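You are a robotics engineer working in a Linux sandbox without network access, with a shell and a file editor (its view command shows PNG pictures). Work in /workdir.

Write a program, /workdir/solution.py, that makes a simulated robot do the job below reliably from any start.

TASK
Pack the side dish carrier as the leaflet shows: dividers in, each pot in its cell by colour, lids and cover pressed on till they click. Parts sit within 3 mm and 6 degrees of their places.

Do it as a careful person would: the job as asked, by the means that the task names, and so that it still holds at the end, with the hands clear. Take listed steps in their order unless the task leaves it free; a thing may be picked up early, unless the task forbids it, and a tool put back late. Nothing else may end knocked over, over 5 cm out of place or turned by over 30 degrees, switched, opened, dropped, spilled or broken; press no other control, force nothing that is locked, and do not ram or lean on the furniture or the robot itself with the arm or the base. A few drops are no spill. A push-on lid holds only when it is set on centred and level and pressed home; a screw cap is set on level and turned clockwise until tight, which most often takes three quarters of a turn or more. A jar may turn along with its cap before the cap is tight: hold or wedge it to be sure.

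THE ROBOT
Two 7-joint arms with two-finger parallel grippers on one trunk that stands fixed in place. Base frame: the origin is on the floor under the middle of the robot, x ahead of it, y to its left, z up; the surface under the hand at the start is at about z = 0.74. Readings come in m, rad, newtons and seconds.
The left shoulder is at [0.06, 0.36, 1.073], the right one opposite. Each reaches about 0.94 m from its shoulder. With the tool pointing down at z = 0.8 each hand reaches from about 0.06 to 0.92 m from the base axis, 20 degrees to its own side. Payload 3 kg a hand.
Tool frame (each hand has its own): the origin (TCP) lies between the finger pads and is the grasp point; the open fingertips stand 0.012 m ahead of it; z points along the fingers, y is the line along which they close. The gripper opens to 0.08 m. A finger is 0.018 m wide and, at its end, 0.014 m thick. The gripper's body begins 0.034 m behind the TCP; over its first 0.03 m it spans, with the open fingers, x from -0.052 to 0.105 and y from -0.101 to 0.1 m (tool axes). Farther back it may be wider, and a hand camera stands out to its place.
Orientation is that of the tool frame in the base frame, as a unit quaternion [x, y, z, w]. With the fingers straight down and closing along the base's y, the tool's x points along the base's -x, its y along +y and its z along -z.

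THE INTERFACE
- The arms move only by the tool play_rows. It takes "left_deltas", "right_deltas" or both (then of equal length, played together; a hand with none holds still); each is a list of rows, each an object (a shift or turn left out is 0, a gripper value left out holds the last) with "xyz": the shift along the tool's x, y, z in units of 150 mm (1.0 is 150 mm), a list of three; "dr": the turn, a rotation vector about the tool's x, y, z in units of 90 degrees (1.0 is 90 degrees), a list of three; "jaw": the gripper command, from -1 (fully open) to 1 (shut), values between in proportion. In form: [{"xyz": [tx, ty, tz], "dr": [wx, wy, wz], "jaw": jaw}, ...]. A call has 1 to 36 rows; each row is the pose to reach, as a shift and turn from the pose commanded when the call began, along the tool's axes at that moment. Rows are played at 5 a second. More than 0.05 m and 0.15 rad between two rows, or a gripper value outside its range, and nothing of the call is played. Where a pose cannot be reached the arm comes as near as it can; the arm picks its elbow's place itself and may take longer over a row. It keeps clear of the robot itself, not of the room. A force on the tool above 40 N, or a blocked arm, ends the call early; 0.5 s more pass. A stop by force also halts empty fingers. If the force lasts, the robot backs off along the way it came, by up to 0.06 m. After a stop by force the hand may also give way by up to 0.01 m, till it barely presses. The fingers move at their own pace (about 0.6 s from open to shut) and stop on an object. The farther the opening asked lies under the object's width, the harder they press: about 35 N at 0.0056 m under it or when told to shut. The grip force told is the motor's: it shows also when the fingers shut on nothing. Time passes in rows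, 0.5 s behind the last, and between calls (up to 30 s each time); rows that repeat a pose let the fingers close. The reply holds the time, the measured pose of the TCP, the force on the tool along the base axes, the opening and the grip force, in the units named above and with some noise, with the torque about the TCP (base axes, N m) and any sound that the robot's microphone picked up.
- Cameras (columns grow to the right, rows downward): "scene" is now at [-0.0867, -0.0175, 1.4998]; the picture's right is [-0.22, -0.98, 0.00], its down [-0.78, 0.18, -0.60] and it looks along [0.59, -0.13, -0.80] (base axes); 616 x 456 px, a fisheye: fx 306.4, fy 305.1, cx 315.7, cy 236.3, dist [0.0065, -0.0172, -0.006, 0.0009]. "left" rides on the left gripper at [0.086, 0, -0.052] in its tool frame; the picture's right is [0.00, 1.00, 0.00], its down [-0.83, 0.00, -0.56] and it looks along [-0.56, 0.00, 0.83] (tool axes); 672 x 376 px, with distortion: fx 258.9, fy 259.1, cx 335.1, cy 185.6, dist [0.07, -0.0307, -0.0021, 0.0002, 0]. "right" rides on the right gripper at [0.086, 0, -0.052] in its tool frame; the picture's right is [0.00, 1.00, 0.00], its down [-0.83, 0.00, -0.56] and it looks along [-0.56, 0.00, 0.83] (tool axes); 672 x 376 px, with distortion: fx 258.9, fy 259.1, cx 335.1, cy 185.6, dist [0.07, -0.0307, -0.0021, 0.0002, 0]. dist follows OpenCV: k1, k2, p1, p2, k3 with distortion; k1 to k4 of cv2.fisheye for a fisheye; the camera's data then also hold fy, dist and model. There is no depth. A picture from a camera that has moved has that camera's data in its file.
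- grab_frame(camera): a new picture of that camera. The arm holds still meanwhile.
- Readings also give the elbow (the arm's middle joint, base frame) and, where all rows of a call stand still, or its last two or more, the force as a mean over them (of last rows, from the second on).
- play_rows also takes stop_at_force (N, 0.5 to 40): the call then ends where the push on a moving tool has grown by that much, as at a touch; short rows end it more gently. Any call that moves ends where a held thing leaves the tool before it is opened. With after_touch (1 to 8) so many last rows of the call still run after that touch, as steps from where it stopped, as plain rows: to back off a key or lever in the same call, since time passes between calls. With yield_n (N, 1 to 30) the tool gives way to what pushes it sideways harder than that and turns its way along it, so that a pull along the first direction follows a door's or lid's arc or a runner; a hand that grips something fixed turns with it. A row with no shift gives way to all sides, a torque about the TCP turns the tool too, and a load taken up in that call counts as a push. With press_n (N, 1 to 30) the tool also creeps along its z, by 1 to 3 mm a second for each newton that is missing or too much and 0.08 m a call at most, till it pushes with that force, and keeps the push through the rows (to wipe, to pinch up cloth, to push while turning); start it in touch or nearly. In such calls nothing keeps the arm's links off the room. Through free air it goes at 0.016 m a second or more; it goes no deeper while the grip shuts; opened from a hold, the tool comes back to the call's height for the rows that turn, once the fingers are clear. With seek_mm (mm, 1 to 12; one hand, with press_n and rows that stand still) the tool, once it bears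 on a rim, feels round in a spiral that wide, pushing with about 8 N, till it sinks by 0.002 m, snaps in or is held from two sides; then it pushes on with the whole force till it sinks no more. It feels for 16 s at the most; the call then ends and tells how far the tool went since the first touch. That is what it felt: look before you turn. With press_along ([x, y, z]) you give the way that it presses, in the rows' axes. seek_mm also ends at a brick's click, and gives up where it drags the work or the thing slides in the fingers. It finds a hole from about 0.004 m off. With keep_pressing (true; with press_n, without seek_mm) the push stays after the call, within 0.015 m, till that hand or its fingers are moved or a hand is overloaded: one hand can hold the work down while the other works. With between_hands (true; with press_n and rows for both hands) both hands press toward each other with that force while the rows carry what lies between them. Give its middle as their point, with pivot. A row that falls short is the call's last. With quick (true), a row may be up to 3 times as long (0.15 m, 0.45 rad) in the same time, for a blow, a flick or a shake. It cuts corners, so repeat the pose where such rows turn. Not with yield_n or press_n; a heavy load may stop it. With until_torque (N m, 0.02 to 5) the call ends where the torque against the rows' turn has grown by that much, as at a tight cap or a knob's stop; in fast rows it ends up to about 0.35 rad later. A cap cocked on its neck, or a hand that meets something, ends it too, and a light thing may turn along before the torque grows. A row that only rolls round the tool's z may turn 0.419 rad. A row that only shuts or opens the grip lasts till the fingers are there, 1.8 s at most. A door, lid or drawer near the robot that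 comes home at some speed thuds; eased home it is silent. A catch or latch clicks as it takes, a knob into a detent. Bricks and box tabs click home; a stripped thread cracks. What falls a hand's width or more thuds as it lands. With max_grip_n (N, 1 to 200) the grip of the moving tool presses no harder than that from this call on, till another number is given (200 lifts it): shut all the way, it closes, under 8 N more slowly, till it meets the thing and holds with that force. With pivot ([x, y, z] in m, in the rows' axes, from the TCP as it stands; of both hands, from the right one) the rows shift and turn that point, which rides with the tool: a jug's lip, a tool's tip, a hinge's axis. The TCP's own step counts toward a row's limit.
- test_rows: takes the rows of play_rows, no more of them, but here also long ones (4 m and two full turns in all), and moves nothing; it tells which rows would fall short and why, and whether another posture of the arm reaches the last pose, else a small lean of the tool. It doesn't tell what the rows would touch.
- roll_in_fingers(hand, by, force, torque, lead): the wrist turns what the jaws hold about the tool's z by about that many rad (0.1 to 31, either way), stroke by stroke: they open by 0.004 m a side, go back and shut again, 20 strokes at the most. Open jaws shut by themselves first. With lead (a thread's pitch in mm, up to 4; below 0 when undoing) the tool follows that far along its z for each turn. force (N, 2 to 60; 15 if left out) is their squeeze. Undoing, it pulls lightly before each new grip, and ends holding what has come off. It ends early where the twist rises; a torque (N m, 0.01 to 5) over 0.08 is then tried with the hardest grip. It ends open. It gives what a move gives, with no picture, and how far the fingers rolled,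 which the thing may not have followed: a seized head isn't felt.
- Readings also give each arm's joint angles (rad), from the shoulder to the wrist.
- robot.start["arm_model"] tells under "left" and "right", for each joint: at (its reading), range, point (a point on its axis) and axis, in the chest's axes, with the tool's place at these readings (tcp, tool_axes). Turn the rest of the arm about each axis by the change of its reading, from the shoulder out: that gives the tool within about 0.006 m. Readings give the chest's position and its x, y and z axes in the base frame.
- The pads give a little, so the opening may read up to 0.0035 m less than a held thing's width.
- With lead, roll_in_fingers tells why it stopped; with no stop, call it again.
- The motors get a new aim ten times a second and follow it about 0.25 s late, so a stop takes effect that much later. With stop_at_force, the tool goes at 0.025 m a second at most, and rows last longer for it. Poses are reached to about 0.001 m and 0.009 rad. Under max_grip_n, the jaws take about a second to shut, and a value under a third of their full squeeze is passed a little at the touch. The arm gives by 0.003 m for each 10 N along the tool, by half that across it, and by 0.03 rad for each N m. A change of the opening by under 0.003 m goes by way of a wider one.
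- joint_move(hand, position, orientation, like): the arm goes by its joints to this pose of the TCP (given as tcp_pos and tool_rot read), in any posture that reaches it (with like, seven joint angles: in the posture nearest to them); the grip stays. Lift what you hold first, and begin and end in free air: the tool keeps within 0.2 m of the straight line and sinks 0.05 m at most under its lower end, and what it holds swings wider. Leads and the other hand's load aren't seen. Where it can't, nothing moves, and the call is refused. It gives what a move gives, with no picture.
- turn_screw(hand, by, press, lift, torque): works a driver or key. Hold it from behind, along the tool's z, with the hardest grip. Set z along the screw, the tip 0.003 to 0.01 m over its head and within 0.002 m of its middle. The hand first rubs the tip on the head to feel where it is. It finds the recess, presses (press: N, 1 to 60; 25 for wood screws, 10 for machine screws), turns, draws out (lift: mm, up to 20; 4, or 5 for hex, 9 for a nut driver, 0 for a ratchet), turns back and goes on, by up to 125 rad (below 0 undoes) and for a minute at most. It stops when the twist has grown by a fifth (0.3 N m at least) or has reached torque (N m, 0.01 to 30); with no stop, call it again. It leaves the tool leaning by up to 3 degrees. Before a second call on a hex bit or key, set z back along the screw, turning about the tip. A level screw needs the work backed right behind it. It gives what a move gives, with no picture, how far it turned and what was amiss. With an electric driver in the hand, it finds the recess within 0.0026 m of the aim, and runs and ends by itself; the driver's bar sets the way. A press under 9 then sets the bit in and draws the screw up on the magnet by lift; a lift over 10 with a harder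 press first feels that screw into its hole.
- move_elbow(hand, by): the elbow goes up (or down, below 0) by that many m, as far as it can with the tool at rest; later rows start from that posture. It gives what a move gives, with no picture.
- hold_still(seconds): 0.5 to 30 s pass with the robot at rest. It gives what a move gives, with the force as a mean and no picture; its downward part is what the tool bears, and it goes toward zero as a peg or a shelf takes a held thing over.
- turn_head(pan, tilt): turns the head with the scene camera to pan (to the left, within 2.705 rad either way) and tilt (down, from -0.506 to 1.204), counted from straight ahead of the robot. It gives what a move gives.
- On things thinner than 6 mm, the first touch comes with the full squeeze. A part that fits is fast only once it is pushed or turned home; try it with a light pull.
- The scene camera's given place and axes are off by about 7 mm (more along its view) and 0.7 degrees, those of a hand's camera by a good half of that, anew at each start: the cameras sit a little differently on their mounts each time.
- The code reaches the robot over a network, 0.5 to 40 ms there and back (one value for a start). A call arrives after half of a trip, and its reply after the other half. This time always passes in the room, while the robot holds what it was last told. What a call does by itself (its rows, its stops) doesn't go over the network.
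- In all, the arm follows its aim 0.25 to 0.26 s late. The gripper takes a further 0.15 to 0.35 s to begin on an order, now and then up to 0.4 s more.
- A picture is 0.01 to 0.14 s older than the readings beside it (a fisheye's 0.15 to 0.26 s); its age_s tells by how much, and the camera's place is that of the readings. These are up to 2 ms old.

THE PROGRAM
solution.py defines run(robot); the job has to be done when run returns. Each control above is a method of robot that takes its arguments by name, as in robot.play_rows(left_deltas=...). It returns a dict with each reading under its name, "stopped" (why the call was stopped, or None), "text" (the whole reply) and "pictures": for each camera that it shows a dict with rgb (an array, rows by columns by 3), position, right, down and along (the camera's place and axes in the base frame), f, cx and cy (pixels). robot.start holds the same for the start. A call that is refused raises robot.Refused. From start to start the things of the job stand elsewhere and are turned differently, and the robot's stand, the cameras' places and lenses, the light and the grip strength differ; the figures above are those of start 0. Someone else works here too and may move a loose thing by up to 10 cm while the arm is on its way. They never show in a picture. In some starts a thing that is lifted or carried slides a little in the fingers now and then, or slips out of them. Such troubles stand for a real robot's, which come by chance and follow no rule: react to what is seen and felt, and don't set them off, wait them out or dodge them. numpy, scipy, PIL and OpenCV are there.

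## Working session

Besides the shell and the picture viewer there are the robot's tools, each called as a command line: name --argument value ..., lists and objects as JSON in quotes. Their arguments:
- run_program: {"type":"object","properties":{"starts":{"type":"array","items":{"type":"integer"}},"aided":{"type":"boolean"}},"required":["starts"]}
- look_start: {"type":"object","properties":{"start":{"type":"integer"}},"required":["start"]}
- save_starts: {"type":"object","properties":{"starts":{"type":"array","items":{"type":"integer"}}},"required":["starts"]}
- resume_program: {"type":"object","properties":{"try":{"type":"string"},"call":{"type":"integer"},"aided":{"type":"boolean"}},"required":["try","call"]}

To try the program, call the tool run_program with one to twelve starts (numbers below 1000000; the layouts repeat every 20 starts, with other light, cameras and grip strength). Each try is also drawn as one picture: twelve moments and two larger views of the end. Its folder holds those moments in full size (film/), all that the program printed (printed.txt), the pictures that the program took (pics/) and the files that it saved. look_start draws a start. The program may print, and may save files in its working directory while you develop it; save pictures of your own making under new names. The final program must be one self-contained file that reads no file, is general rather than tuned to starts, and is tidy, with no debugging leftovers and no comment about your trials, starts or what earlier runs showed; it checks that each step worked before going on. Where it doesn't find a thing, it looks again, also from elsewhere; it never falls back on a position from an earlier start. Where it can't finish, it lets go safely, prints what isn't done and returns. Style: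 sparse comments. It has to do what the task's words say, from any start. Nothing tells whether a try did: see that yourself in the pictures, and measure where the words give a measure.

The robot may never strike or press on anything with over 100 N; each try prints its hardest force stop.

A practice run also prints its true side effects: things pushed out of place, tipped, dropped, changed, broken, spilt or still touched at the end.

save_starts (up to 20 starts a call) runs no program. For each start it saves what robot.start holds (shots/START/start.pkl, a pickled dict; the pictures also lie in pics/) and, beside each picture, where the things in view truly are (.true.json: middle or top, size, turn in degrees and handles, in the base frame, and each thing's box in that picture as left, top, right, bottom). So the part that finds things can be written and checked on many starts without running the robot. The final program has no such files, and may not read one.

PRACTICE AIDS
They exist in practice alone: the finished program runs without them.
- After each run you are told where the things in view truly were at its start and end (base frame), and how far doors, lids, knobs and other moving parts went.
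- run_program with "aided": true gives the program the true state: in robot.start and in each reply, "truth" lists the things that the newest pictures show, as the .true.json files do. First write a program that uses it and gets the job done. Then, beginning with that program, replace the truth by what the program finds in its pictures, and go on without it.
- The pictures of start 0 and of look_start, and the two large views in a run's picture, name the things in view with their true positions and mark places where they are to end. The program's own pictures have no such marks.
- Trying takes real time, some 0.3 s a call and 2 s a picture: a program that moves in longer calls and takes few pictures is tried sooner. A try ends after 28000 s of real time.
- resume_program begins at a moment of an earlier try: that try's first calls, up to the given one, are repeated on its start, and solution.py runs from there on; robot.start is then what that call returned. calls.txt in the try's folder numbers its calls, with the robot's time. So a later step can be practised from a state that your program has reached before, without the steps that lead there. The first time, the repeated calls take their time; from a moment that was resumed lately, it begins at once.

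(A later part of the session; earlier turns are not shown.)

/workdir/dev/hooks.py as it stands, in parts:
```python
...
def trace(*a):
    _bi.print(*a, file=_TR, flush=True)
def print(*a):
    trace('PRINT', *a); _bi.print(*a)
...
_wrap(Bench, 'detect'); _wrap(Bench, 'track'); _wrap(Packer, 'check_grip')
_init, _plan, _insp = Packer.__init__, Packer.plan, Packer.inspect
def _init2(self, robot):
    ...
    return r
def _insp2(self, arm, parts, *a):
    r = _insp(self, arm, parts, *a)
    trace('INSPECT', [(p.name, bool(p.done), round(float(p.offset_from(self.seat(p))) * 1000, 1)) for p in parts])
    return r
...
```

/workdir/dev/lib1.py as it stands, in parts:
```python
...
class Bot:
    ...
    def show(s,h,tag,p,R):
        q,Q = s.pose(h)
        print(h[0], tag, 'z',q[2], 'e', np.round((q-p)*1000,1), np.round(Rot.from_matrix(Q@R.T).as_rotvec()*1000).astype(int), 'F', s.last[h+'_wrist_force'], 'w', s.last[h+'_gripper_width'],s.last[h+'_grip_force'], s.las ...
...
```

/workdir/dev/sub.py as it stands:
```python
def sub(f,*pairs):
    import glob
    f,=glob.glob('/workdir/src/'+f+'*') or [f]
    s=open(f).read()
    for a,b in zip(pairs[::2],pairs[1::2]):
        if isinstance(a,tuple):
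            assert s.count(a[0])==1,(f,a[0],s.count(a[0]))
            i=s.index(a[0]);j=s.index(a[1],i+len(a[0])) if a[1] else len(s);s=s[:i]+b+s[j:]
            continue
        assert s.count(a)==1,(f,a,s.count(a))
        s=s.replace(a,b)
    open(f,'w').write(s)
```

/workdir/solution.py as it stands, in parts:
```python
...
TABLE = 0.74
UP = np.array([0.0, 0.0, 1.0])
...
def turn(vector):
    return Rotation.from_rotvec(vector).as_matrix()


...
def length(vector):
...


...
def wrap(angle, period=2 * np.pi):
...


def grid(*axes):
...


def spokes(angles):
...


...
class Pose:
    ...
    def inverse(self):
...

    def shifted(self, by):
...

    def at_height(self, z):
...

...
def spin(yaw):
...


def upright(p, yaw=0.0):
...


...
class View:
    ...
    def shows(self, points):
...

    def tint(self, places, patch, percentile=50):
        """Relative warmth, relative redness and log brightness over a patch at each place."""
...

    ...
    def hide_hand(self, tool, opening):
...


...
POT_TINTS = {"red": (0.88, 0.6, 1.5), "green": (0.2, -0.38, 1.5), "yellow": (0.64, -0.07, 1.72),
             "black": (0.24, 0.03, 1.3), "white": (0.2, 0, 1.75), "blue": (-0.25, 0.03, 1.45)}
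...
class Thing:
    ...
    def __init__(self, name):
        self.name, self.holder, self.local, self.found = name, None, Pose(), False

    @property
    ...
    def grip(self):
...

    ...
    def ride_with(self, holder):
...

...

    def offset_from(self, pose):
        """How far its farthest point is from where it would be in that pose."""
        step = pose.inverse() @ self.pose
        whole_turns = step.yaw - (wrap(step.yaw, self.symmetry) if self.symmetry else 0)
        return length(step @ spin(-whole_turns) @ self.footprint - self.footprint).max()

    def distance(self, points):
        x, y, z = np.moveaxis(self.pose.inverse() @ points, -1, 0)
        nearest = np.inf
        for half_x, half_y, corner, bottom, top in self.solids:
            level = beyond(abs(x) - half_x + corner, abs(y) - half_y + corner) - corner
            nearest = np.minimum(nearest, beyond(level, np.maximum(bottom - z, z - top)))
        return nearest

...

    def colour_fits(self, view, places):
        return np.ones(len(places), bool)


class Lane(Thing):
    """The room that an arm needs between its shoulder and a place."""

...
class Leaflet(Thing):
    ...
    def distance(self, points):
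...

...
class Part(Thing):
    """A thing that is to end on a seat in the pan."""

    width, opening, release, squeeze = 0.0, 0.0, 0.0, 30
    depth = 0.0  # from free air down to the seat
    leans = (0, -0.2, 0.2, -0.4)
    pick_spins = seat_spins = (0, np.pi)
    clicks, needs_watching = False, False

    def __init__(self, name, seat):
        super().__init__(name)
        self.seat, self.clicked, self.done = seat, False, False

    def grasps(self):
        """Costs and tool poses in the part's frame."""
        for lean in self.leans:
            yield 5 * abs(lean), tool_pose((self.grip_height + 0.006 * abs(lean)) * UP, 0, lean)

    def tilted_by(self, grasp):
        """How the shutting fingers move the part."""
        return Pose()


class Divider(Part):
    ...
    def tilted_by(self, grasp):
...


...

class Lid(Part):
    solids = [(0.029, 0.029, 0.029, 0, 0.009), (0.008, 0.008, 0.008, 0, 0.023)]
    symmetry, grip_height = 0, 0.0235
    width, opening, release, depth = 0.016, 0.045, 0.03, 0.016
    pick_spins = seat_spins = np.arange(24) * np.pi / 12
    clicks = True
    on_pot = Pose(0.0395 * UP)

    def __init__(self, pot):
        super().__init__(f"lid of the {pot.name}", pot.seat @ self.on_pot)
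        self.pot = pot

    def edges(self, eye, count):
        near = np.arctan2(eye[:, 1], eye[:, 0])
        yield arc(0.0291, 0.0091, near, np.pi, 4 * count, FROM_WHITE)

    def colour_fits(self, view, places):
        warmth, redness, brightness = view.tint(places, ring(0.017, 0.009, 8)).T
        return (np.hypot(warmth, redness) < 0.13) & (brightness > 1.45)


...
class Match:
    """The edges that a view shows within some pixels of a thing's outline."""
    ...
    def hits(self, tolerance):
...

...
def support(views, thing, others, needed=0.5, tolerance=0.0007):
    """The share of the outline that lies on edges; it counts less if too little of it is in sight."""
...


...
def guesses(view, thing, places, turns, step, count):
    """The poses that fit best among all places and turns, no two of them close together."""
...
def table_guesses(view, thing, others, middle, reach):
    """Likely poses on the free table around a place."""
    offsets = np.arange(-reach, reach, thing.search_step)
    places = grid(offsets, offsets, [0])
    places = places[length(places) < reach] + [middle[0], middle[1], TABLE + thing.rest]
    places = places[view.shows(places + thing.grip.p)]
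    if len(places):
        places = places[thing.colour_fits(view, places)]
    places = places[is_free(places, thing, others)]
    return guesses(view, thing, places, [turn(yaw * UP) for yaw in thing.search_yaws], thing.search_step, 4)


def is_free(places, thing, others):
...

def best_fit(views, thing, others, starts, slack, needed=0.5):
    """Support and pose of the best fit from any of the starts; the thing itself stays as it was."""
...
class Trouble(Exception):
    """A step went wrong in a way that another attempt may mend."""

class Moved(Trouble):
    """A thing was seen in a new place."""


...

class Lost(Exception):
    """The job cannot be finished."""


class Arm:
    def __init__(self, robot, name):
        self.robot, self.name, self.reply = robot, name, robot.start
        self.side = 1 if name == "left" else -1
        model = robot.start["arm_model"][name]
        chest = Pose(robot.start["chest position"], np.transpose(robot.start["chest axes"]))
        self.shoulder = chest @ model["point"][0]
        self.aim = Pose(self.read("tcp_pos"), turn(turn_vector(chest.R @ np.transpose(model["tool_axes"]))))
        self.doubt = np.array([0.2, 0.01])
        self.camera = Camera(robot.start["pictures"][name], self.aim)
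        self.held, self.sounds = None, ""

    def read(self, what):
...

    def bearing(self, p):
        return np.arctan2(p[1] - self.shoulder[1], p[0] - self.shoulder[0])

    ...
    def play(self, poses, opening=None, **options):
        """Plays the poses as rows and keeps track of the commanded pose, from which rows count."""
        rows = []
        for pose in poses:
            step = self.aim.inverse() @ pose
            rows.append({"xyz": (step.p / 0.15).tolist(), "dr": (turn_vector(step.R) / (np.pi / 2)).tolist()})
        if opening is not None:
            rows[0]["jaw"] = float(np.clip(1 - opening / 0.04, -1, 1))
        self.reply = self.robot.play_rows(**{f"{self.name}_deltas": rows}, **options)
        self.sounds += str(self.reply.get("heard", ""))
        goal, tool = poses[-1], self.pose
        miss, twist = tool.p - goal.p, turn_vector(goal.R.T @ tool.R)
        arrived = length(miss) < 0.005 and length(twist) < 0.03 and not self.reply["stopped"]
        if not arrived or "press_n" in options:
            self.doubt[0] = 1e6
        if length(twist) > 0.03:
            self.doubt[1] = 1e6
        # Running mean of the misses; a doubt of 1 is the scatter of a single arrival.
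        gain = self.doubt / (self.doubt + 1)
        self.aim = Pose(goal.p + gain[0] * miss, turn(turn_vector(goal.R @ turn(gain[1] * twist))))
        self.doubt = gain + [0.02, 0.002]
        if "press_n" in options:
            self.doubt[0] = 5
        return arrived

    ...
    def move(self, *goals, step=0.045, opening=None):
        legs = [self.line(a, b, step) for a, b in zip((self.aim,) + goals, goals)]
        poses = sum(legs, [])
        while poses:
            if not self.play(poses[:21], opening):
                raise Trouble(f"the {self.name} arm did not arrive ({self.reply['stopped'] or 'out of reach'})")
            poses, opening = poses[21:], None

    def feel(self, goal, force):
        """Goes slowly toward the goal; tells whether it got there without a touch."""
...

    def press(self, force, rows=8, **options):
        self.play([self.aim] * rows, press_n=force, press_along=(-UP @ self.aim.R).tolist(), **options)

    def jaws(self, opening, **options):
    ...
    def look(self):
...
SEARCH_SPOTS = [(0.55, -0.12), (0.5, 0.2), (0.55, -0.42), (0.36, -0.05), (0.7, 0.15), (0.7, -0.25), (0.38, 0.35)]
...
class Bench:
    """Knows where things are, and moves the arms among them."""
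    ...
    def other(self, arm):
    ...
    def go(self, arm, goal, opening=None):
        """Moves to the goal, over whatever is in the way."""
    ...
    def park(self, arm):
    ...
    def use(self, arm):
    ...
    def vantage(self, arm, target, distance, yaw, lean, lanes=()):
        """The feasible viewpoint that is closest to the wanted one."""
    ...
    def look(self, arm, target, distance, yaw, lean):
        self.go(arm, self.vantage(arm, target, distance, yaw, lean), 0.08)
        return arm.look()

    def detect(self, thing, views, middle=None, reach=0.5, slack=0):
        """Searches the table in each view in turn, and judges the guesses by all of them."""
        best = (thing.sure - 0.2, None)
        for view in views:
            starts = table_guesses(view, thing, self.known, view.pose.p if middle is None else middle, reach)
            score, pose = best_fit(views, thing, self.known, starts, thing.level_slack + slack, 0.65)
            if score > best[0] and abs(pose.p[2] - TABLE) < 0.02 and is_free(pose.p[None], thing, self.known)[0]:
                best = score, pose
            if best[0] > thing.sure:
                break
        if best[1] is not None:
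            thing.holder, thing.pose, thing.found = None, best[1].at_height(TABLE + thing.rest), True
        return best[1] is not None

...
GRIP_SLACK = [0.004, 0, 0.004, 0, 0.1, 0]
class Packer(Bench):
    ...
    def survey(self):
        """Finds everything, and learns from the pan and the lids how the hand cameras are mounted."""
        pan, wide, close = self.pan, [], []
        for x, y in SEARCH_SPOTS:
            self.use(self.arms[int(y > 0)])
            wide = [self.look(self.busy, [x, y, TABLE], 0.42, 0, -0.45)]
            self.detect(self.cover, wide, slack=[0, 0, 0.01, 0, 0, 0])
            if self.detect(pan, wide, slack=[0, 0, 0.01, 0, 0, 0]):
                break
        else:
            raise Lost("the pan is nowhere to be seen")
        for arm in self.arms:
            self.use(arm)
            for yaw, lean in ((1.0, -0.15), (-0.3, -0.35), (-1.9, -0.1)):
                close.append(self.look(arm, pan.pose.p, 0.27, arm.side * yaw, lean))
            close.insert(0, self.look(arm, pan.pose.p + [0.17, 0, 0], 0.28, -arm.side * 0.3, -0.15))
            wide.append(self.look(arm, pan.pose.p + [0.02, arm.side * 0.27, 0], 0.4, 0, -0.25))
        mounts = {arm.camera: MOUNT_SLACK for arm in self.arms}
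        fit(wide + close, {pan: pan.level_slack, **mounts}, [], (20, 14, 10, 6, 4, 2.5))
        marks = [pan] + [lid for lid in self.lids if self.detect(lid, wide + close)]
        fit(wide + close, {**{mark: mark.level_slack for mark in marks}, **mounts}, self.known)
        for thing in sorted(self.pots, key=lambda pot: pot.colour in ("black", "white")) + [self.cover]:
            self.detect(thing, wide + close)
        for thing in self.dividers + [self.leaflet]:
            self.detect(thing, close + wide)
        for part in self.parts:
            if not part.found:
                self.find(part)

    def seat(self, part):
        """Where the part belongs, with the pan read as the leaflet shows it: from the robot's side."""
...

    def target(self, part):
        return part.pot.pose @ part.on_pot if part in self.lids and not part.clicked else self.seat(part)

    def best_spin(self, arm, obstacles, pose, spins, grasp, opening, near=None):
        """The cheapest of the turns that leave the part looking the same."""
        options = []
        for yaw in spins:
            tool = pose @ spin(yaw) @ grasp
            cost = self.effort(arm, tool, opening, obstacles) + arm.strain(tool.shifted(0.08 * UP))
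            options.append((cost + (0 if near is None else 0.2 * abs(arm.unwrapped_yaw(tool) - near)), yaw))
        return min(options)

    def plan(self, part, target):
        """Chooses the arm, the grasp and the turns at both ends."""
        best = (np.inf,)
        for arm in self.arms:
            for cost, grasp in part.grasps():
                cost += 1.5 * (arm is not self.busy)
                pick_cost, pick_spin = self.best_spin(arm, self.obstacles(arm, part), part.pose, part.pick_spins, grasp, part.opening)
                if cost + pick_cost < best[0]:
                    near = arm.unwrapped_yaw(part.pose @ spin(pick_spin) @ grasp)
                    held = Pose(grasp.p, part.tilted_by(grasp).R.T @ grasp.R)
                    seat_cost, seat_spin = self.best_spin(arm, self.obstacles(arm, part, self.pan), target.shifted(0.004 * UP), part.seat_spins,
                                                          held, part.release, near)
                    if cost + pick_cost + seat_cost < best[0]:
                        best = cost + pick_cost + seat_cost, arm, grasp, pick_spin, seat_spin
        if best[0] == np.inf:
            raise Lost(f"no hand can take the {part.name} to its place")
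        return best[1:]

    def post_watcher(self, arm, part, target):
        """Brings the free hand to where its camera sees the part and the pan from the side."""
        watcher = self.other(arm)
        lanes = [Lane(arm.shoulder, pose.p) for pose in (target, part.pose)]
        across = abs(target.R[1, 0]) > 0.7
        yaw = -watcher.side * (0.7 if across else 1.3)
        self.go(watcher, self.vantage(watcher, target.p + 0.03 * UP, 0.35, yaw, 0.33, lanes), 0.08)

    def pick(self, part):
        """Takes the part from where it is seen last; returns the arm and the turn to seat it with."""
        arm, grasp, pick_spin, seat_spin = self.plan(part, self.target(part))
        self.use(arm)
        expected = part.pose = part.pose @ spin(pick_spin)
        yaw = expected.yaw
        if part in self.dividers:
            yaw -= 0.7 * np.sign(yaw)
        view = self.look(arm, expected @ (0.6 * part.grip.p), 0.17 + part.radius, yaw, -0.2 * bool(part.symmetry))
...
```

View /workdir/dev/m.png

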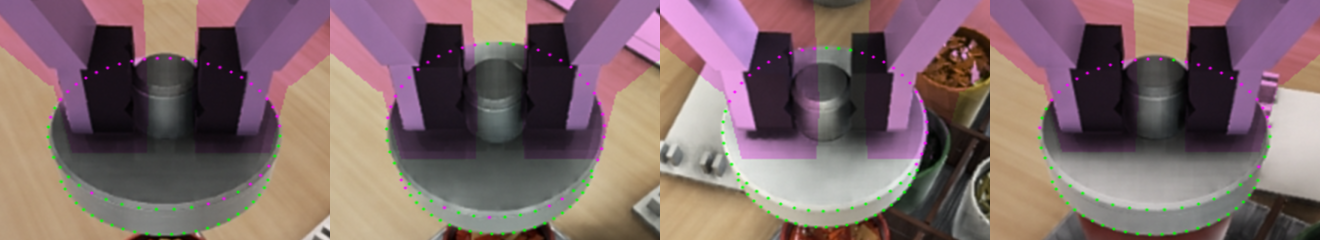

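```bash
cd /workdir/dev; cat > e3.py <<'EOF'
from sub import sub
sub('20','''        self.name, self.holder, self.local, self.found = name, None, Pose(), False
''','''        self.name, self.holder, self.local = name, None, Pose()
        self.found, self.missed = False, False
''',
'''        return np.ones(len(places), bool)
''','''        return np.ones(len(places), bool)

    def looks_right(self, views, place):
        return True
''',
'''        self.seat, self.clicked, self.done = seat, False, False
''','''        self.seat, self.seat_spin, self.attempts, self.clicked, self.done = seat, 0.0, 0, False, False
''',
('''    def colour_fits(self, view, places):
        eye = view.pose.p - places''','\n\nclass Lid'),'''    def colour_votes(self, view, places):
        """For each place 1 if a pot there has this wall colour, -1 if not, 0 if its wall does not show."""
        eye = view.pose.p - places
        wall = 0.025 * spokes(np.arctan2(eye[:, 1:2], eye[:, :1]) + np.linspace(-0.8, 0.8, 7)) + 0.032 * UP
        nearest = length(view.tint(places, wall)[:, None] - list(POT_TINTS.values())).argmin(1)
        shown = (length(eye[:, :2]) > 0.35 * eye[:, 2]) & view.shows(places + wall[:, 3])
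        return np.where(nearest == list(POT_TINTS).index(self.colour), 1, -1) * shown

    def colour_fits(self, view, places):
        return self.colour_votes(view, places) > 0

    def looks_right(self, views, place):
        return sum(self.colour_votes(view, place[None])[0] for view in views) > 0
''')
sub('30','''        arrived = length(miss) < 0.005 and length(twist) < 0.03 and not self.reply["stopped"]
        if not arrived or "press_n" in options:
            self.doubt[0] = 1e6
        if length(twist) > 0.03:
            self.doubt[1] = 1e6
''','''        arrived = length(miss) < 0.005 + 0.015 * self.pressed and length(twist) < 0.03 and not self.reply["stopped"]
        if not arrived or self.pressed:
            self.doubt[0] = 1e6
        if length(twist) > 0.03 or "yield_n" in options:
            self.doubt[1] = 1e6
        self.pressed &= goal is self.aim
''',
'''        if "press_n" in options:
            self.doubt[0] = 5
''','',
'''        self.held, self.sounds = None, ""
''','''        self.held, self.sounds, self.pressed = None, "", False
''',
'''    def press(self, force, rows=8, **options):
''','''    def press(self, force, rows=8, **options):
        self.pressed = True
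''',
'''    def bearing(self''','''    def grips(self, part):
        return max(part.width - 0.005, 0.0014) < self.opening < part.width + 0.002

    def bearing(self''',
'''                raise Trouble(f"the {self.name} arm did not arrive ({self.reply['stopped'] or 'out of reach'})")
''','''                raise Trouble(f"the {self.name} arm did not arrive ({self.reply['stopped'] or 'out of reach'})")
            if self.held and not self.grips(self.held):
                raise Trouble(f"the {self.held.name} has left the fingers")
''',
('class Moved(Trouble)','class Lost'),'')
sub('40','''        self.go(arm, self.vantage(arm, target, distance, yaw, lean), 0.08)
''','''        self.go(arm, self.vantage(arm, target, distance, yaw, lean), None if arm.held else 0.08)
''',
('    def detect(self',''),'''    def search(self, thing, views, middle=(0.55, -0.08), reach=0.6, slack=0):
        """Searches the table in each view in turn, and judges the guesses by all of them."""
        best = (0.0, None)
        for view in views:
            for start in table_guesses(view, thing, self.known, middle, reach):
                score, pose = best_fit(views, thing, self.known, [start], thing.level_slack + slack, 0.65)
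                if (score > best[0] + 0.02 and abs(pose.p[2] - TABLE) < 0.02 and thing.looks_right(views, pose.p)
                        and is_free(pose.p[None], thing, self.known)[0]):
                    best = score, pose.at_height(TABLE + thing.rest)
            if best[0] > thing.sure:
                break
        return best

    def detect(self, thing, views, *where, **options):
        score, pose = self.search(thing, views, *where, **options)
        if score > thing.sure - 0.2:
            thing.holder, thing.pose, thing.found, thing.missed = None, pose, True, False
        return score > thing.sure - 0.2

    def measure(self, thing, views, slack=0):
        """Support and pose of the best fit close to where the thing is thought to be."""
        slack = thing.level_slack + slack
        score, pose = best_fit(views, thing, self.known, [thing.pose], slack)
        if score < thing.sure:
            offsets = np.linspace(-0.015, 0.015, 13)
            turns = [turn(yaw * UP) @ thing.pose.R for yaw in (np.linspace(-0.12, 0.12, 9) if thing.symmetry else [0])]
            starts = guesses(views[0], thing, thing.pose.p + grid(offsets, offsets, [0]), turns, 0.0025, 3)
            score, pose = best_fit(views, thing, self.known, [thing.pose] + starts, slack)
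        return score, pose

    def track(self, thing, views, dead_band=0.0, slack=0):
        score, pose = self.measure(thing, views, slack)
        if score < thing.sure and not thing.holder:
            elsewhere = self.search(thing, views, thing.pose.p, 0.13)
            score, pose = elsewhere if elsewhere[0] > score + 0.05 else (score, pose)
        if score < thing.sure - 0.25:
            self.miss(thing)
        if thing.offset_from(pose) > dead_band:
            thing.pose = pose

    def miss(self, thing):
        thing.missed = True
        raise Trouble(f"the {thing.name} is not where it was")

    def seems_gone(self, thing, views, share=0.4):
        matches = [Match(view, thing, self.known, 6) for view in views]
        in_sight = sum(match.usable.mean() for match in matches)
        return in_sight > 0.2 and sum(match.hits(0.0025).mean() for match in matches) < share * in_sight

    def notice_changes(self, view):
        for thing in self.known:
            if not thing.holder and length(thing.pose.p - view.pose.p) < 0.4 and self.seems_gone(thing, [view]):
                score, pose = self.search(thing, [view], thing.pose.p, 0.13)
                if score > thing.sure:
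                    thing.pose = pose

    def find(self, thing):
        """Looks where the thing was, then all over the table."""
        places = [(self.busy, thing.pose.p[:2])] * thing.found + [(self.arms[y > 0], (x, y)) for x, y in SEARCH_SPOTS]
        for arm, (x, y) in places:
            self.use(arm)
            bearing = arm.bearing((x, y))
            views = [self.look(arm, [x, y, TABLE], 0.33, bearing + arm.side * swing, -0.05) for swing in (0.5, -0.8)]
            if self.detect(thing, views, (x, y), 0.13) or self.detect(thing, views):
                return
        raise Lost(f"the {thing.name} is nowhere to be seen standing on the table")

''')
sub('25','''    places = places[view.shows(places + thing.grip.p)]
''','''    places = places[view.shows(places + thing.grip.p) & (length((places - view.pose.p)[:, :2]) < 0.5)]
''')
sub('50',
'''            wide.append(self.look(arm, pan.pose.p + [0.02, arm.side * 0.27, 0], 0.4, 0, -0.25))
''','''            for yaw, lean in ((0, -0.25), (1.3, 0.1)):
                wide.append(self.look(arm, pan.pose.p + [0.02, arm.side * 0.27, 0], 0.38, arm.side * yaw, lean))
''',
'''        for thing in self.dividers + [self.leaflet]:
            self.detect(thing, close + wide)
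        for part in self.parts:
            if not part.found:
                self.find(part)
''','''        for thing in (self.dividers[0], self.leaflet):
            self.detect(thing, close + wide)
        for thing in self.dividers[1:]:
            self.detect(thing, close + wide, self.dividers[0].pose.p, 0.08)
''',
('    def target(self','    def best_spin'),'',
'def plan(self, part, target):','def plan(self, part):',
'''        best = (np.inf,)
''','''        best, target = (np.inf,), self.seat(part)
''',
'''    def post_watcher(self, arm, part, target):''','''    def post_watcher(self, arm, part):''',
'''        watcher = self.other(arm)
''','''        watcher, target = self.other(arm), self.seat(part)
''',
('    def pick(self',''),'''    def aim_at(self, part):
        """Plans the grasp and measures the part from close by; plans anew if it has moved."""
        for _ in range(4):
            arm, grasp, pick_spin, part.seat_spin = self.plan(part)
            self.use(arm)
            expected = part.pose = part.pose @ spin(pick_spin)
            yaw = expected.yaw - 0.7 * np.sign(expected.yaw) * (part in self.dividers)
            view = self.look(arm, expected @ (0.6 * part.grip.p), 0.17 + part.radius, yaw, -0.2 * bool(part.symmetry))
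            self.track(part, [view], 0.0012 * bool(part.symmetry))
            self.notice_changes(view)
            if part.offset_from(expected) < 0.01:
                part.pose = part.turned_like(expected)
                return arm, grasp
            print(f"The {part.name} has moved.")
        raise Trouble(f"the {part.name} keeps moving")

    def pick(self, part):
        arm, grasp = self.aim_at(part)
        tool = part.pose @ grasp
        self.go(arm, tool @ Pose(-0.03 * UP), part.opening)
        if part.needs_watching:
            self.post_watcher(arm, part)
        if not arm.feel(tool, 4) and length(arm.pose.p - tool.p) > 0.003:
            raise Trouble(f"the hand met something on its way down to the {part.name}")
        if self.seems_gone(part, [arm.look()], 0.35):
            raise Trouble(f"the {part.name} is not between the fingers")
        tilt = part.tilted_by(grasp)
        arm.play([Pose(part.pose @ tilt @ grasp.p, tool.R)] * 3, 0, max_grip_n=part.squeeze)
        if not arm.grips(part):
            raise Trouble(f"the fingers shut to {arm.opening * 1000:.1f} mm on the {part.name}")
        part.ride_with(arm)
        axes = grasp.R.T @ tilt.R
        part.local = Pose((part.local @ tilt @ grasp.p) * [1, 0, 1] - axes @ grasp.p, axes)
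        arm.held = part
        arm.move(arm.aim.shifted(0.015 * part.pose.R[:, 2]), step=0.008)

    def watch(self, arm, part):
        views = [arm.look()]
        if part.needs_watching:
            views.append(self.other(arm).look())
            views[1].hide_hand(arm.pose, arm.opening)
        return views

    def check_grip(self, part, views):
        """Measures how the part sits in the fingers."""
        score, pose = best_fit(views, part, [], [part.pose], GRIP_SLACK, 0.3)
        if score < part.sure:
            offsets, held = np.linspace(-0.015, 0.015, 16), part.pose
            places = held @ grid(offsets, [0], offsets)
            turns = [held.R @ turn([0, pitch, 0]) for pitch in np.linspace(-0.3, 0.3, 21)]
            starts = [start for view in views for start in guesses(view, part, places, turns, 0.002, 3)]
            score, pose = best_fit(views, part, [], [held] + starts, GRIP_SLACK, 0.3)
        if score > max(0.6, support(views, part, [], 0.3, 0.001) + 0.15) and part.offset_from(pose) > 0.0015:
            print(f"The {part.name} sits {part.offset_from(pose) * 1000:.0f} mm off in the fingers.")
            part.pose = pose

    def place(self, arm, part):
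        def tool(height):
            return (self.seat(part) @ spin(part.seat_spin)).shifted(height * UP) @ part.local.inverse()

        self.go(arm, tool(part.depth + 0.008))
        views = self.watch(arm, part)
        self.check_grip(part, views)
        if self.seems_gone(self.pan, views, 0.3):
            self.miss(self.pan)
        arm.move(tool(part.depth), step=0.015)
        arm.sounds = ""
        goal = tool(0)
        arm.feel(goal.shifted(-0.005 * UP), 4)
        if part.clicks and not part.clicked:
            self.press_till_click(arm, part)
        elif arm.pose.p[2] > goal.p[2] + 0.002 and part in self.dividers:
            arm.press(10, 10, yield_n=3)
        if arm.pose.p[2] > goal.p[2] + 0.006 and not part.clicked:
            raise Trouble(f"the {part.name} stopped {(arm.pose.p[2] - goal.p[2]) * 1000:.0f} mm over its seat")
        self.let_go(arm, self.pan, self.seat(part).p[2])
        if part in self.lids:
            part.pot.holder, part.pot.local = part, part.on_pot.inverse()

    def press_till_click(self, arm, part):
        arm.press(15, 5)
        if "snap" not in arm.sounds:
            arm.press(28, 8)
        if "snap" not in arm.sounds:
            arm.press(28, 8, seek_mm=4)
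        part.clicked = "snap" in arm.sounds
        if not part.clicked:
            raise Trouble(f"the {part.name} did not click")

    def let_go(self, arm, holder, height):
        part = arm.held
        part.ride_with(holder)
        part.pose = upright(part.pose.p, part.pose.yaw).at_height(height)
        arm.held = None
        arm.jaws(part.release)
        arm.move(arm.aim.shifted(0.03 * UP), step=0.02)

    def inspect(self, arm, part):
        """Looks into the pan and marks whether the part, or after the last lid each lid, sits in its place."""
        middle = (self.pan.pose.p + self.seat(part) @ part.grip.p) / 2
        self.go(arm, self.vantage(arm, middle, 0.26, arm.pose.yaw, -0.4), 0.08)
        views = self.watch(arm, part)
        if part is not self.cover:
            self.track(self.pan, views)
        for seated in self.lids if part is self.lids[-1] else [part]:
            self.track(seated, views, slack=[0, 0, 0.002, 0, 0.02, 0] if len(views) > 1 else 0)
            seated.done = seated.offset_from(self.seat(seated)) < seated.tolerance

    def recover(self, arm, part):
        """Frees the hand from whatever it met; it keeps a part that it still has a good hold of."""
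        if arm.held and not arm.grips(part):
            self.let_go(arm, None, TABLE + part.rest)
            part.missed = True
            return
        if not arm.held and arm.opening < part.release:
            arm.jaws(part.opening)
        arm.move(arm.aim.shifted(0.03 * UP), step=0.02)

    def pack(self):
        self.survey()
        while not all(part.done for part in self.parts):
            part = next(part for part in self.parts if not part.done)
            part.attempts += 1
            if part.attempts > 5:
                raise Lost(f"the {part.name} would not go into its place")
            try:
                for thing in [self.pan] + self.parts:
                    if thing.missed or not thing.found:
                        self.find(thing)
                if not self.busy.held:
                    self.pick(part)
                self.place(self.busy, part)
                self.inspect(self.busy, part)
            except Trouble as trouble:
                print(f"Trying again: {trouble}.")
                self.recover(self.busy, part)


def run(robot):
    packer = Packer(robot)
    try:
        packer.pack()
    except (Lost, Trouble) as reason:
        print(f"Giving up: {reason}.")
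    for arm in packer.arms:
        if not arm.held:
            packer.park(arm)
''')
sub('20',('    def offset_from(self','    def distance(self, points):\n        x, y'),'''    def turned_like(self, pose):
        """Its own pose, given in the turn closest to that pose among those that look the same."""
        yaw = (pose.inverse() @ self.pose).yaw
        return self.pose @ spin((wrap(yaw, self.symmetry) if self.symmetry else 0) - yaw)

    def offset_from(self, pose):
        """How far its farthest point is from where it would be in that pose."""
        return length(self.turned_like(pose) @ self.footprint - pose @ self.footprint).max()

''','''    depth = 0.0  # from free air down to the seat
''','''    depth = 0.0  # from free air down to the seat
    tolerance = 0.003
''','''    clicks = True
    on_pot''','''    clicks, tolerance = True, 0.002
    on_pot''')
sub('/workdir/dev/hooks.py','''def _insp2(self, arm, parts, *a):
    r = _insp(self, arm, parts, *a)
''','''def _insp2(self, arm, part, *a):
    r = _insp(self, arm, part, *a); parts = self.lids if part is self.lids[-1] else [part]
''',"_init, _plan,","""_sg = Bench.seems_gone
def _sg2(self, thing, views, share=0.4):
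    r = _sg(self, thing, views, share)
    if r or share != 0.4:
        M = [Match(v, thing, self.known, 6) for v in views]; u = sum(m.usable.mean() for m in M)
        trace(f'gone? {thing.name} {r} sight {u:.2f} share {sum(m.hits(.0025).mean() for m in M)/(u+1e-9):.2f}')
    return r
Bench.seems_gone = _sg2
_init, _plan,""")
EOF
python e3.py; cd ..; cat src/*.py dev/hooks.py > solution.py; python -c "import solution"
```

```text
(no output)
```

run_program --starts '[2,1,3,4,5,7,8,10]' --aided true

```text
start 2: the program ran to its end; ended at 463 s after 294 calls; force stops 0; side effects: none; picture: runs/011_start2/film.png
truly, at the start (base frame, m): carrier pan middle [0.554, 0.046, 0.753], turned -95.0 degrees; long divider middle [0.754, 0.036, 0.762], turned -69.0 degrees; short divider middle [0.698, 0.015, 0.762], turned -69.0 degrees; short divider middle [0.726, 0.025, 0.762], turned -69.0 degrees; kimchi pot middle [0.412, 0.336, 0.763], turned 58.0 degrees; spinach pot middle [0.751, 0.191, 0.763], turned -177.0 degrees; pickled radish pot middle [0.557, 0.328, 0.763], turned 65.0 degrees; black bean pot middle [0.434, 0.218, 0.763], turned -48.0 degrees; bean sprout pot middle [0.674, 0.346, 0.763], turned -69.0 degrees; seaweed pot middle [0.549, 0.236, 0.763], turned 0.0 degrees; pot lid middle [0.413, 0.129, 0.751], turned 91.0 degrees; pot lid middle [0.415, 0.023, 0.751], turned 20.0 degrees; pot lid middle [0.412, -0.064, 0.751], turned 93.0 degrees; pot lid middle [0.425, -0.158, 0.751], turned 15.0 degrees; pot lid middle [0.535, -0.168, 0.751], turned 117.0 degrees; pot lid middle [0.679, -0.168, 0.751], turned 170.0 degrees
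truly, at the end (base frame, m): carrier pan middle [0.554, 0.045, 0.753], turned -95.0 degrees; carrier cover middle [0.554, 0.045, 0.798], turned 85.0 degrees; bed plate middle [0.695, -0.755, 0.768], turned -90.0 degrees
The black pot sits 3 mm off in the fingers.

start 1: the program ran to its end; ended at 371 s after 228 calls; force stops 0; side effects: none; picture: runs/011_start1/film.png
truly, at the start (base frame, m): carrier pan middle [0.461, -0.165, 0.753], turned -95.0 degrees; long divider middle [0.659, -0.142, 0.762], turned -90.0 degrees; short divider middle [0.599, -0.141, 0.762], turned -90.0 degrees; short divider middle [0.629, -0.141, 0.762], turned -90.0 degrees; kimchi pot middle [0.325, 0.239, 0.763], turned -126.0 degrees; spinach pot middle [0.516, 0.037, 0.763], turned -118.0 degrees; pickled radish pot middle [0.468, 0.201, 0.763], turned -127.0 degrees; black bean pot middle [0.365, 0.141, 0.763], turned -78.0 degrees; bean sprout pot middle [0.636, 0.174, 0.763], turned -118.0 degrees; seaweed pot middle [0.382, 0.041, 0.763], turned 150.0 degrees; pot lid middle [0.277, -0.033, 0.751], turned -3.0 degrees; pot lid middle [0.311, -0.161, 0.751], turned 58.0 degrees; pot lid middle [0.303, -0.28, 0.751], turned -107.0 degrees; pot lid middle [0.373, -0.388, 0.751], turned 74.0 degrees; pot lid middle [0.485, -0.34, 0.751], turned 41.0 degrees; pot lid middle [0.626, -0.333, 0.751], turned 172.0 degrees
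truly, at the end (base frame, m): carrier pan middle [0.461, -0.165, 0.753], turned -95.0 degrees; long divider middle [0.461, -0.164, 0.761], turned -95.0 degrees; short divider middle [0.464, -0.13, 0.761], turned -5.0 degrees; short divider middle [0.458, -0.198, 0.761], turned -5.0 degrees; kimchi pot middle [0.499, -0.101, 0.767], turned -136.0 degrees; spinach pot middle [0.494, -0.167, 0.767], turned -123.0 degrees; pickled radish pot middle [0.488, -0.235, 0.767], turned -161.0 degrees; black bean pot middle [0.432, -0.095, 0.767], turned 82.0 degrees; bean sprout pot middle [0.636, 0.174, 0.763], turned -118.0 degrees; seaweed pot middle [0.382, 0.041, 0.763], turned 150.0 degrees; pot lid middle [0.277, -0.033, 0.751], turned -3.0 degrees; pot lid middle [0.311, -0.161, 0.751], turned 58.0 degrees; pot lid middle [0.303, -0.28, 0.751], turned -107.0 degrees; pot lid middle [0.373, -0.388, 0.751], turned 74.0 degrees; pot lid middle [0.485, -0.34, 0.751], turned 41.0 degrees; pot lid middle [0.626, -0.333, 0.751], turned 172.0 degrees
Trying again: the hand met something on its way down to the red pot.
The red pot has moved.
Trying again: the right arm did not arrive (stopped in row 8 (right hand): the held thing left the tool; the commanded pose is now the measured one).
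The black pot sits 4 mm off in the fingers.
The black pot sits 3 mm off in the fingers.
The black pot sits 4 mm off in the fingers.
The black pot sits 3 mm off in the fingers.
Giving up: the black pot would not go into its place.

start 3: the program ran to its end; ended at 510 s after 332 calls; force stops 0; side effects: none; picture: runs/011_start3/film.png
truly, at the start (base frame, m): carrier pan middle [0.451, -0.023, 0.753], turned -83.0 degrees; long divider middle [0.648, -0.082, 0.762], turned -98.0 degrees; short divider middle [0.589, -0.074, 0.762], turned -98.0 degrees; short divider middle [0.618, -0.078, 0.762], turned -98.0 degrees; kimchi pot middle [0.332, 0.334, 0.763], turned 111.0 degrees; spinach pot middle [0.627, 0.169, 0.763], turned 20.0 degrees; pickled radish pot middle [0.434, 0.326, 0.763], turned 20.0 degrees; black bean pot middle [0.384, 0.196, 0.763], turned 22.0 degrees; bean sprout pot middle [0.626, 0.315, 0.763], turned -25.0 degrees; seaweed pot middle [0.508, 0.223, 0.763], turned -1.0 degrees; pot lid middle [0.311, 0.061, 0.751], turned 93.0 degrees; pot lid middle [0.298, -0.021, 0.751], turned 102.0 degrees; pot lid middle [0.3, -0.154, 0.751], turned 102.0 degrees; pot lid middle [0.381, -0.195, 0.751], turned 92.0 degrees; pot lid middle [0.471, -0.204, 0.751], turned 88.0 degrees; pot lid middle [0.57, -0.192, 0.751], turned -170.0 degrees
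truly, at the end (base frame, m): carrier pan middle [0.451, -0.023, 0.753], turned -83.0 degrees; carrier cover middle [0.451, -0.023, 0.798], turned 97.0 degrees; red tape gun middle [0.658, 0.607, 0.769], turned 6.0 degrees; brown carton right bottom flap middle [0.56, 0.79, 0.744], turned to -0.0 degrees (shut 90.0, open 0.0); bed plate middle [0.595, -0.805, 0.768], turned -90.0 degrees; brown carton back bottom flap middle [0.556, 0.825, 0.751], turned to 0.0 degrees (shut 90.0, open 0.0); filling collar middle [0.745, -0.665, 0.749], turned -90.0 degrees; ribbed plate rest middle [0.635, -0.805, 0.748], turned -90.0 degrees
truly, parts that move: brown carton right bottom flap turns from 90 (shut) to 0 (open) degrees: -0 at the start, -0 to -0 on the way, -0 at the end; brown carton back bottom flap turns from 90 (shut) to 0 (open) degrees: 0 at the start, 0 to 0 on the way, 0 at the end

start 4: the program ran to its end; ended at 425 s after 252 calls; force stops 0; side effects: none; picture: runs/011_start4/film.png
truly, at the start (base frame, m): carrier pan middle [0.455, 0.03, 0.753], turned -90.0 degrees; long divider middle [0.644, 0.05, 0.762], turned -78.0 degrees; short divider middle [0.585, 0.037, 0.762], turned -78.0 degrees; short divider middle [0.614, 0.044, 0.762], turned -78.0 degrees; kimchi pot middle [0.318, 0.348, 0.763], turned 81.0 degrees; spinach pot middle [0.561, 0.273, 0.763], turned 16.0 degrees; pickled radish pot middle [0.454, 0.298, 0.763], turned -62.0 degrees; black bean pot middle [0.351, 0.224, 0.763], turned 158.0 degrees; bean sprout pot middle [0.456, 0.42, 0.763], turned 73.0 degrees; seaweed pot middle [0.458, 0.204, 0.763], turned -57.0 degrees; pot lid middle [0.313, 0.114, 0.751], turned -179.0 degrees; pot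 lid middle [0.328, 0.036, 0.751], turned 98.0 degrees; pot lid middle [0.317, -0.064, 0.751], turned -85.0 degrees; pot lid middle [0.311, -0.16, 0.751], turned 74.0 degrees; pot lid middle [0.419, -0.157, 0.751], turned 80.0 degrees; pot lid middle [0.625, -0.099, 0.751], turned -98.0 degrees
truly, at the end (base frame, m): carrier pan middle [0.455, 0.03, 0.753], turned -90.0 degrees; long divider middle [0.455, 0.029, 0.761], turned -90.0 degrees; short divider middle [0.455, 0.064, 0.761], turned 0.0 degrees; short divider middle [0.456, -0.004, 0.761], turned 0.0 degrees; kimchi pot middle [0.489, 0.098, 0.767], turned 51.0 degrees; spinach pot middle [0.489, 0.03, 0.767], turned -14.0 degrees; pickled radish pot middle [0.489, -0.037, 0.767], turned -91.0 degrees; black bean pot middle [0.421, 0.098, 0.767], turned 154.0 degrees; bean sprout pot middle [0.421, 0.03, 0.767], turned 2.0 degrees; seaweed pot middle [0.446, 0.198, 0.765], turned -12.0 degrees; pot lid middle [0.313, 0.114, 0.751], turned -179.0 degrees; pot lid middle [0.328, 0.036, 0.751], turned 98.0 degrees; pot lid middle [0.317, -0.064, 0.751], turned -85.0 degrees; pot lid middle [0.311, -0.16, 0.751], turned 74.0 degrees; pot lid middle [0.419, -0.157, 0.751], turned 80.0 degrees; pot lid middle [0.625, -0.099, 0.751], turned -98.0 degrees
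Trying again: the right short divider stopped 28 mm over its seat.
Trying again: the right short divider stopped 28 mm over its seat.
The right short divider sits 24 mm off in the fingers.
The white pot sits 2 mm off in the fingers.
Trying again: the left arm did not arrive (stopped in row 12 (left hand): the held thing left the tool; the commanded pose is now the measured one).
Trying again: the blue pot is not where it was.
Giving up: the blue pot is nowhere to be seen standing on the table.

start 5: the program ran to its end; ended at 484 s after 311 calls; force stops 0; side effects: none; picture: runs/011_start5/film.png
truly, at the start (base frame, m): carrier pan middle [0.555, -0.07, 0.753], turned -90.0 degrees; long divider middle [0.72, -0.004, 0.762], turned -93.0 degrees; short divider middle [0.66, -0.001, 0.762], turned -93.0 degrees; short divider middle [0.69, -0.002, 0.762], turned -93.0 degrees; kimchi pot middle [0.463, 0.27, 0.763], turned -51.0 degrees; spinach pot middle [0.642, 0.117, 0.763], turned -137.0 degrees; pickled radish pot middle [0.553, 0.223, 0.763], turned -88.0 degrees; black bean pot middle [0.477, 0.162, 0.763], turned -75.0 degrees; bean sprout pot middle [0.65, 0.248, 0.763], turned -76.0 degrees; seaweed pot middle [0.561, 0.079, 0.763], turned 90.0 degrees; pot lid middle [0.42, 0.014, 0.751], turned 47.0 degrees; pot lid middle [0.394, -0.079, 0.751], turned -95.0 degrees; pot lid middle [0.428, -0.167, 0.751], turned -3.0 degrees; pot lid middle [0.44, -0.314, 0.751], turned 112.0 degrees; pot lid middle [0.565, -0.3, 0.751], turned 2.0 degrees; pot lid middle [0.667, -0.238, 0.751], turned -100.0 degrees
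truly, at the end (base frame, m): carrier pan middle [0.555, -0.07, 0.753], turned -90.0 degrees; carrier cover middle [0.555, -0.07, 0.798], turned 90.0 degrees; brown carton right bottom flap middle [0.66, 0.74, 0.744], turned to -0.0 degrees (shut 90.0, open 0.0); brown carton back bottom flap middle [0.656, 0.775, 0.751], turned to 0.0 degrees (shut 90.0, open 0.0); red tape gun middle [0.758, 0.557, 0.769], turned 6.0 degrees
truly, parts that move: brown carton right bottom flap turns from 90 (shut) to 0 (open) degrees: -0 at the start, -0 to -0 on the way, -0 at the end; brown carton back bottom flap turns from 90 (shut) to 0 (open) degrees: 0 at the start, 0 to 0 on the way, 0 at the end

start 7: the program ran to its end; ended at 342 s after 207 calls; force stops 0; side effects: none; picture: runs/011_start7/film.png
truly, at the start (base frame, m): carrier pan middle [0.608, -0.137, 0.753], turned -92.0 degrees; long divider middle [0.804, -0.134, 0.762], turned -86.0 degrees; short divider middle [0.745, -0.139, 0.762], turned -86.0 degrees; short divider middle [0.774, -0.137, 0.762], turned -86.0 degrees; kimchi pot middle [0.499, 0.229, 0.763], turned 132.0 degrees; spinach pot middle [0.728, 0.021, 0.763], turned -91.0 degrees; pickled radish pot middle [0.589, 0.158, 0.763], turned -78.0 degrees; black bean pot middle [0.533, 0.045, 0.763], turned 95.0 degrees; bean sprout pot middle [0.763, 0.143, 0.763], turned 2.0 degrees; seaweed pot middle [0.631, 0.03, 0.763], turned -94.0 degrees; pot lid middle [0.457, -0.067, 0.751], turned 164.0 degrees; pot lid middle [0.464, -0.164, 0.751], turned 101.0 degrees; pot lid middle [0.454, -0.26, 0.751], turned 100.0 degrees; pot lid middle [0.52, -0.369, 0.751], turned 116.0 degrees; pot lid middle [0.626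, -0.38, 0.751], turned 67.0 degrees; pot lid middle [0.745, -0.326, 0.751], turned -92.0 degrees
truly, at the end (base frame, m): carrier pan middle [0.608, -0.137, 0.753], turned -92.0 degrees; long divider middle [0.607, -0.138, 0.761], turned -92.0 degrees; short divider middle [0.608, -0.104, 0.761], turned 178.0 degrees; short divider middle [0.606, -0.172, 0.761], turned 178.0 degrees; kimchi pot middle [0.643, -0.071, 0.767], turned 116.0 degrees; spinach pot middle [0.642, -0.137, 0.767], turned -127.0 degrees; pickled radish pot middle [0.639, -0.206, 0.767], turned -85.0 degrees; black bean pot middle [0.575, -0.069, 0.767], turned 95.0 degrees; bean sprout pot middle [0.763, 0.143, 0.763], turned 2.0 degrees; seaweed pot middle [0.631, 0.03, 0.763], turned -94.0 degrees; pot lid middle [0.457, -0.067, 0.751], turned 164.0 degrees; pot lid middle [0.464, -0.164, 0.751], turned 101.0 degrees; pot lid middle [0.454, -0.26, 0.751], turned 100.0 degrees; pot lid middle [0.52, -0.369, 0.751], turned 116.0 degrees; pot lid middle [0.626, -0.38, 0.751], turned 67.0 degrees; pot lid middle [0.745, -0.326, 0.751], turned -92.0 degrees
Trying again: the yellow pot is not between the fingers.
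Trying again: the yellow pot is not where it was.
The black pot sits 4 mm off in the fingers.
Trying again: the right arm did not arrive (stopped in row 8 (right hand): the held thing left the tool; the commanded pose is now the measured one).
Giving up: the black pot is nowhere to be seen standing on the table.

start 8: the program ran to its end; ended at 494 s after 319 calls; force stops 0; side effects: none; picture: runs/011_start8/film.png
truly, at the start (base frame, m): carrier pan middle [0.505, -0.02, 0.753], turned -90.0 degrees; long divider middle [0.687, -0.03, 0.762], turned -89.0 degrees; short divider middle [0.627, -0.031, 0.762], turned -89.0 degrees; short divider middle [0.657, -0.031, 0.762], turned -89.0 degrees; kimchi pot middle [0.345, 0.214, 0.763], turned -169.0 degrees; spinach pot middle [0.658, 0.15, 0.763], turned 0.0 degrees; pickled radish pot middle [0.631, 0.231, 0.763], turned 119.0 degrees; black bean pot middle [0.421, 0.151, 0.763], turned -174.0 degrees; bean sprout pot middle [0.631, 0.362, 0.763], turned -20.0 degrees; seaweed pot middle [0.53, 0.211, 0.763], turned 146.0 degrees; pot lid middle [0.324, 0.088, 0.751], turned 67.0 degrees; pot lid middle [0.355, -0.009, 0.751], turned 113.0 degrees; pot lid middle [0.352, -0.147, 0.751], turned 81.0 degrees; pot lid middle [0.439, -0.196, 0.751], turned 83.0 degrees; pot lid middle [0.549, -0.196, 0.751], turned 93.0 degrees; pot lid middle [0.694, -0.198, 0.751], turned -82.0 degrees
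truly, at the end (base frame, m): carrier pan middle [0.505, -0.02, 0.753], turned -90.0 degrees; carrier cover middle [0.505, -0.02, 0.798], turned 90.0 degrees; red tape gun middle [0.708, 0.607, 0.769], turned 6.0 degrees; brown carton back bottom flap middle [0.606, 0.825, 0.751], turned to 0.0 degrees (shut 90.0, open 0.0); bed plate middle [0.645, -0.805, 0.768], turned -90.0 degrees
truly, parts that move: brown carton back bottom flap turns from 90 (shut) to 0 (open) degrees: 0 at the start, 0 to 0 on the way, 0 at the end
Trying again: the white pot is not between the fingers.
The white pot has moved.

start 10: the program ran to its end; ended at 351 s after 213 calls; force stops 0; side effects: none; picture: runs/011_start10/film.png
truly, at the start (base frame, m): carrier pan middle [0.611, -0.132, 0.753], turned -86.0 degrees; long divider middle [0.788, -0.126, 0.762], turned -87.0 degrees; short divider middle [0.728, -0.129, 0.762], turned -87.0 degrees; short divider middle [0.758, -0.127, 0.762], turned -87.0 degrees; kimchi pot middle [0.455, 0.122, 0.763], turned -87.0 degrees; spinach pot middle [0.754, 0.086, 0.763], turned -95.0 degrees; pickled radish pot middle [0.573, 0.214, 0.763], turned -96.0 degrees; black bean pot middle [0.54, 0.069, 0.763], turned -60.0 degrees; bean sprout pot middle [0.745, 0.273, 0.763], turned -87.0 degrees; seaweed pot middle [0.66, 0.068, 0.763], turned -172.0 degrees; pot lid middle [0.459, -0.026, 0.751], turned 78.0 degrees; pot lid middle [0.445, -0.106, 0.751], turned 89.0 degrees; pot lid middle [0.451, -0.251, 0.751], turned 107.0 degrees; pot lid middle [0.534, -0.303, 0.751], turned 87.0 degrees; pot lid middle [0.623, -0.299, 0.751], turned 74.0 degrees; pot lid middle [0.709, -0.296, 0.751], turned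 90.0 degrees
truly, at the end (base frame, m): carrier pan middle [0.611, -0.132, 0.753], turned -86.0 degrees; long divider middle [0.611, -0.132, 0.761], turned -86.0 degrees; short divider middle [0.608, -0.098, 0.761], turned -176.0 degrees; short divider middle [0.613, -0.166, 0.761], turned -175.0 degrees; kimchi pot middle [0.64, -0.061, 0.767], turned -82.0 degrees; spinach pot middle [0.644, -0.129, 0.767], turned -106.0 degrees; pickled radish pot middle [0.65, -0.198, 0.767], turned -81.0 degrees; black bean pot middle [0.57, -0.068, 0.767], turned 126.0 degrees; bean sprout pot middle [0.745, 0.273, 0.763], turned -87.0 degrees; seaweed pot middle [0.66, 0.068, 0.763], turned -172.0 degrees; pot lid middle [0.459, -0.026, 0.751], turned 78.0 degrees; pot lid middle [0.445, -0.106, 0.751], turned 89.0 degrees; pot lid middle [0.451, -0.251, 0.751], turned 107.0 degrees; pot lid middle [0.534, -0.303, 0.751], turned 87.0 degrees; pot lid middle [0.623, -0.299, 0.751], turned 74.0 degrees; pot lid middle [0.709, -0.296, 0.751], turned 90.0 degrees
The long divider sits 6 mm off in the fingers.
Trying again: the right arm did not arrive (out of reach).
The black pot sits 3 mm off in the fingers.
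The black pot sits 3 mm off in the fingers.
The black pot sits 3 mm off in the fingers.
The black pot sits 3 mm off in the fingers.
The black pot sits 3 mm off in the fingers.
Giving up: the black pot would not go into its place.
```

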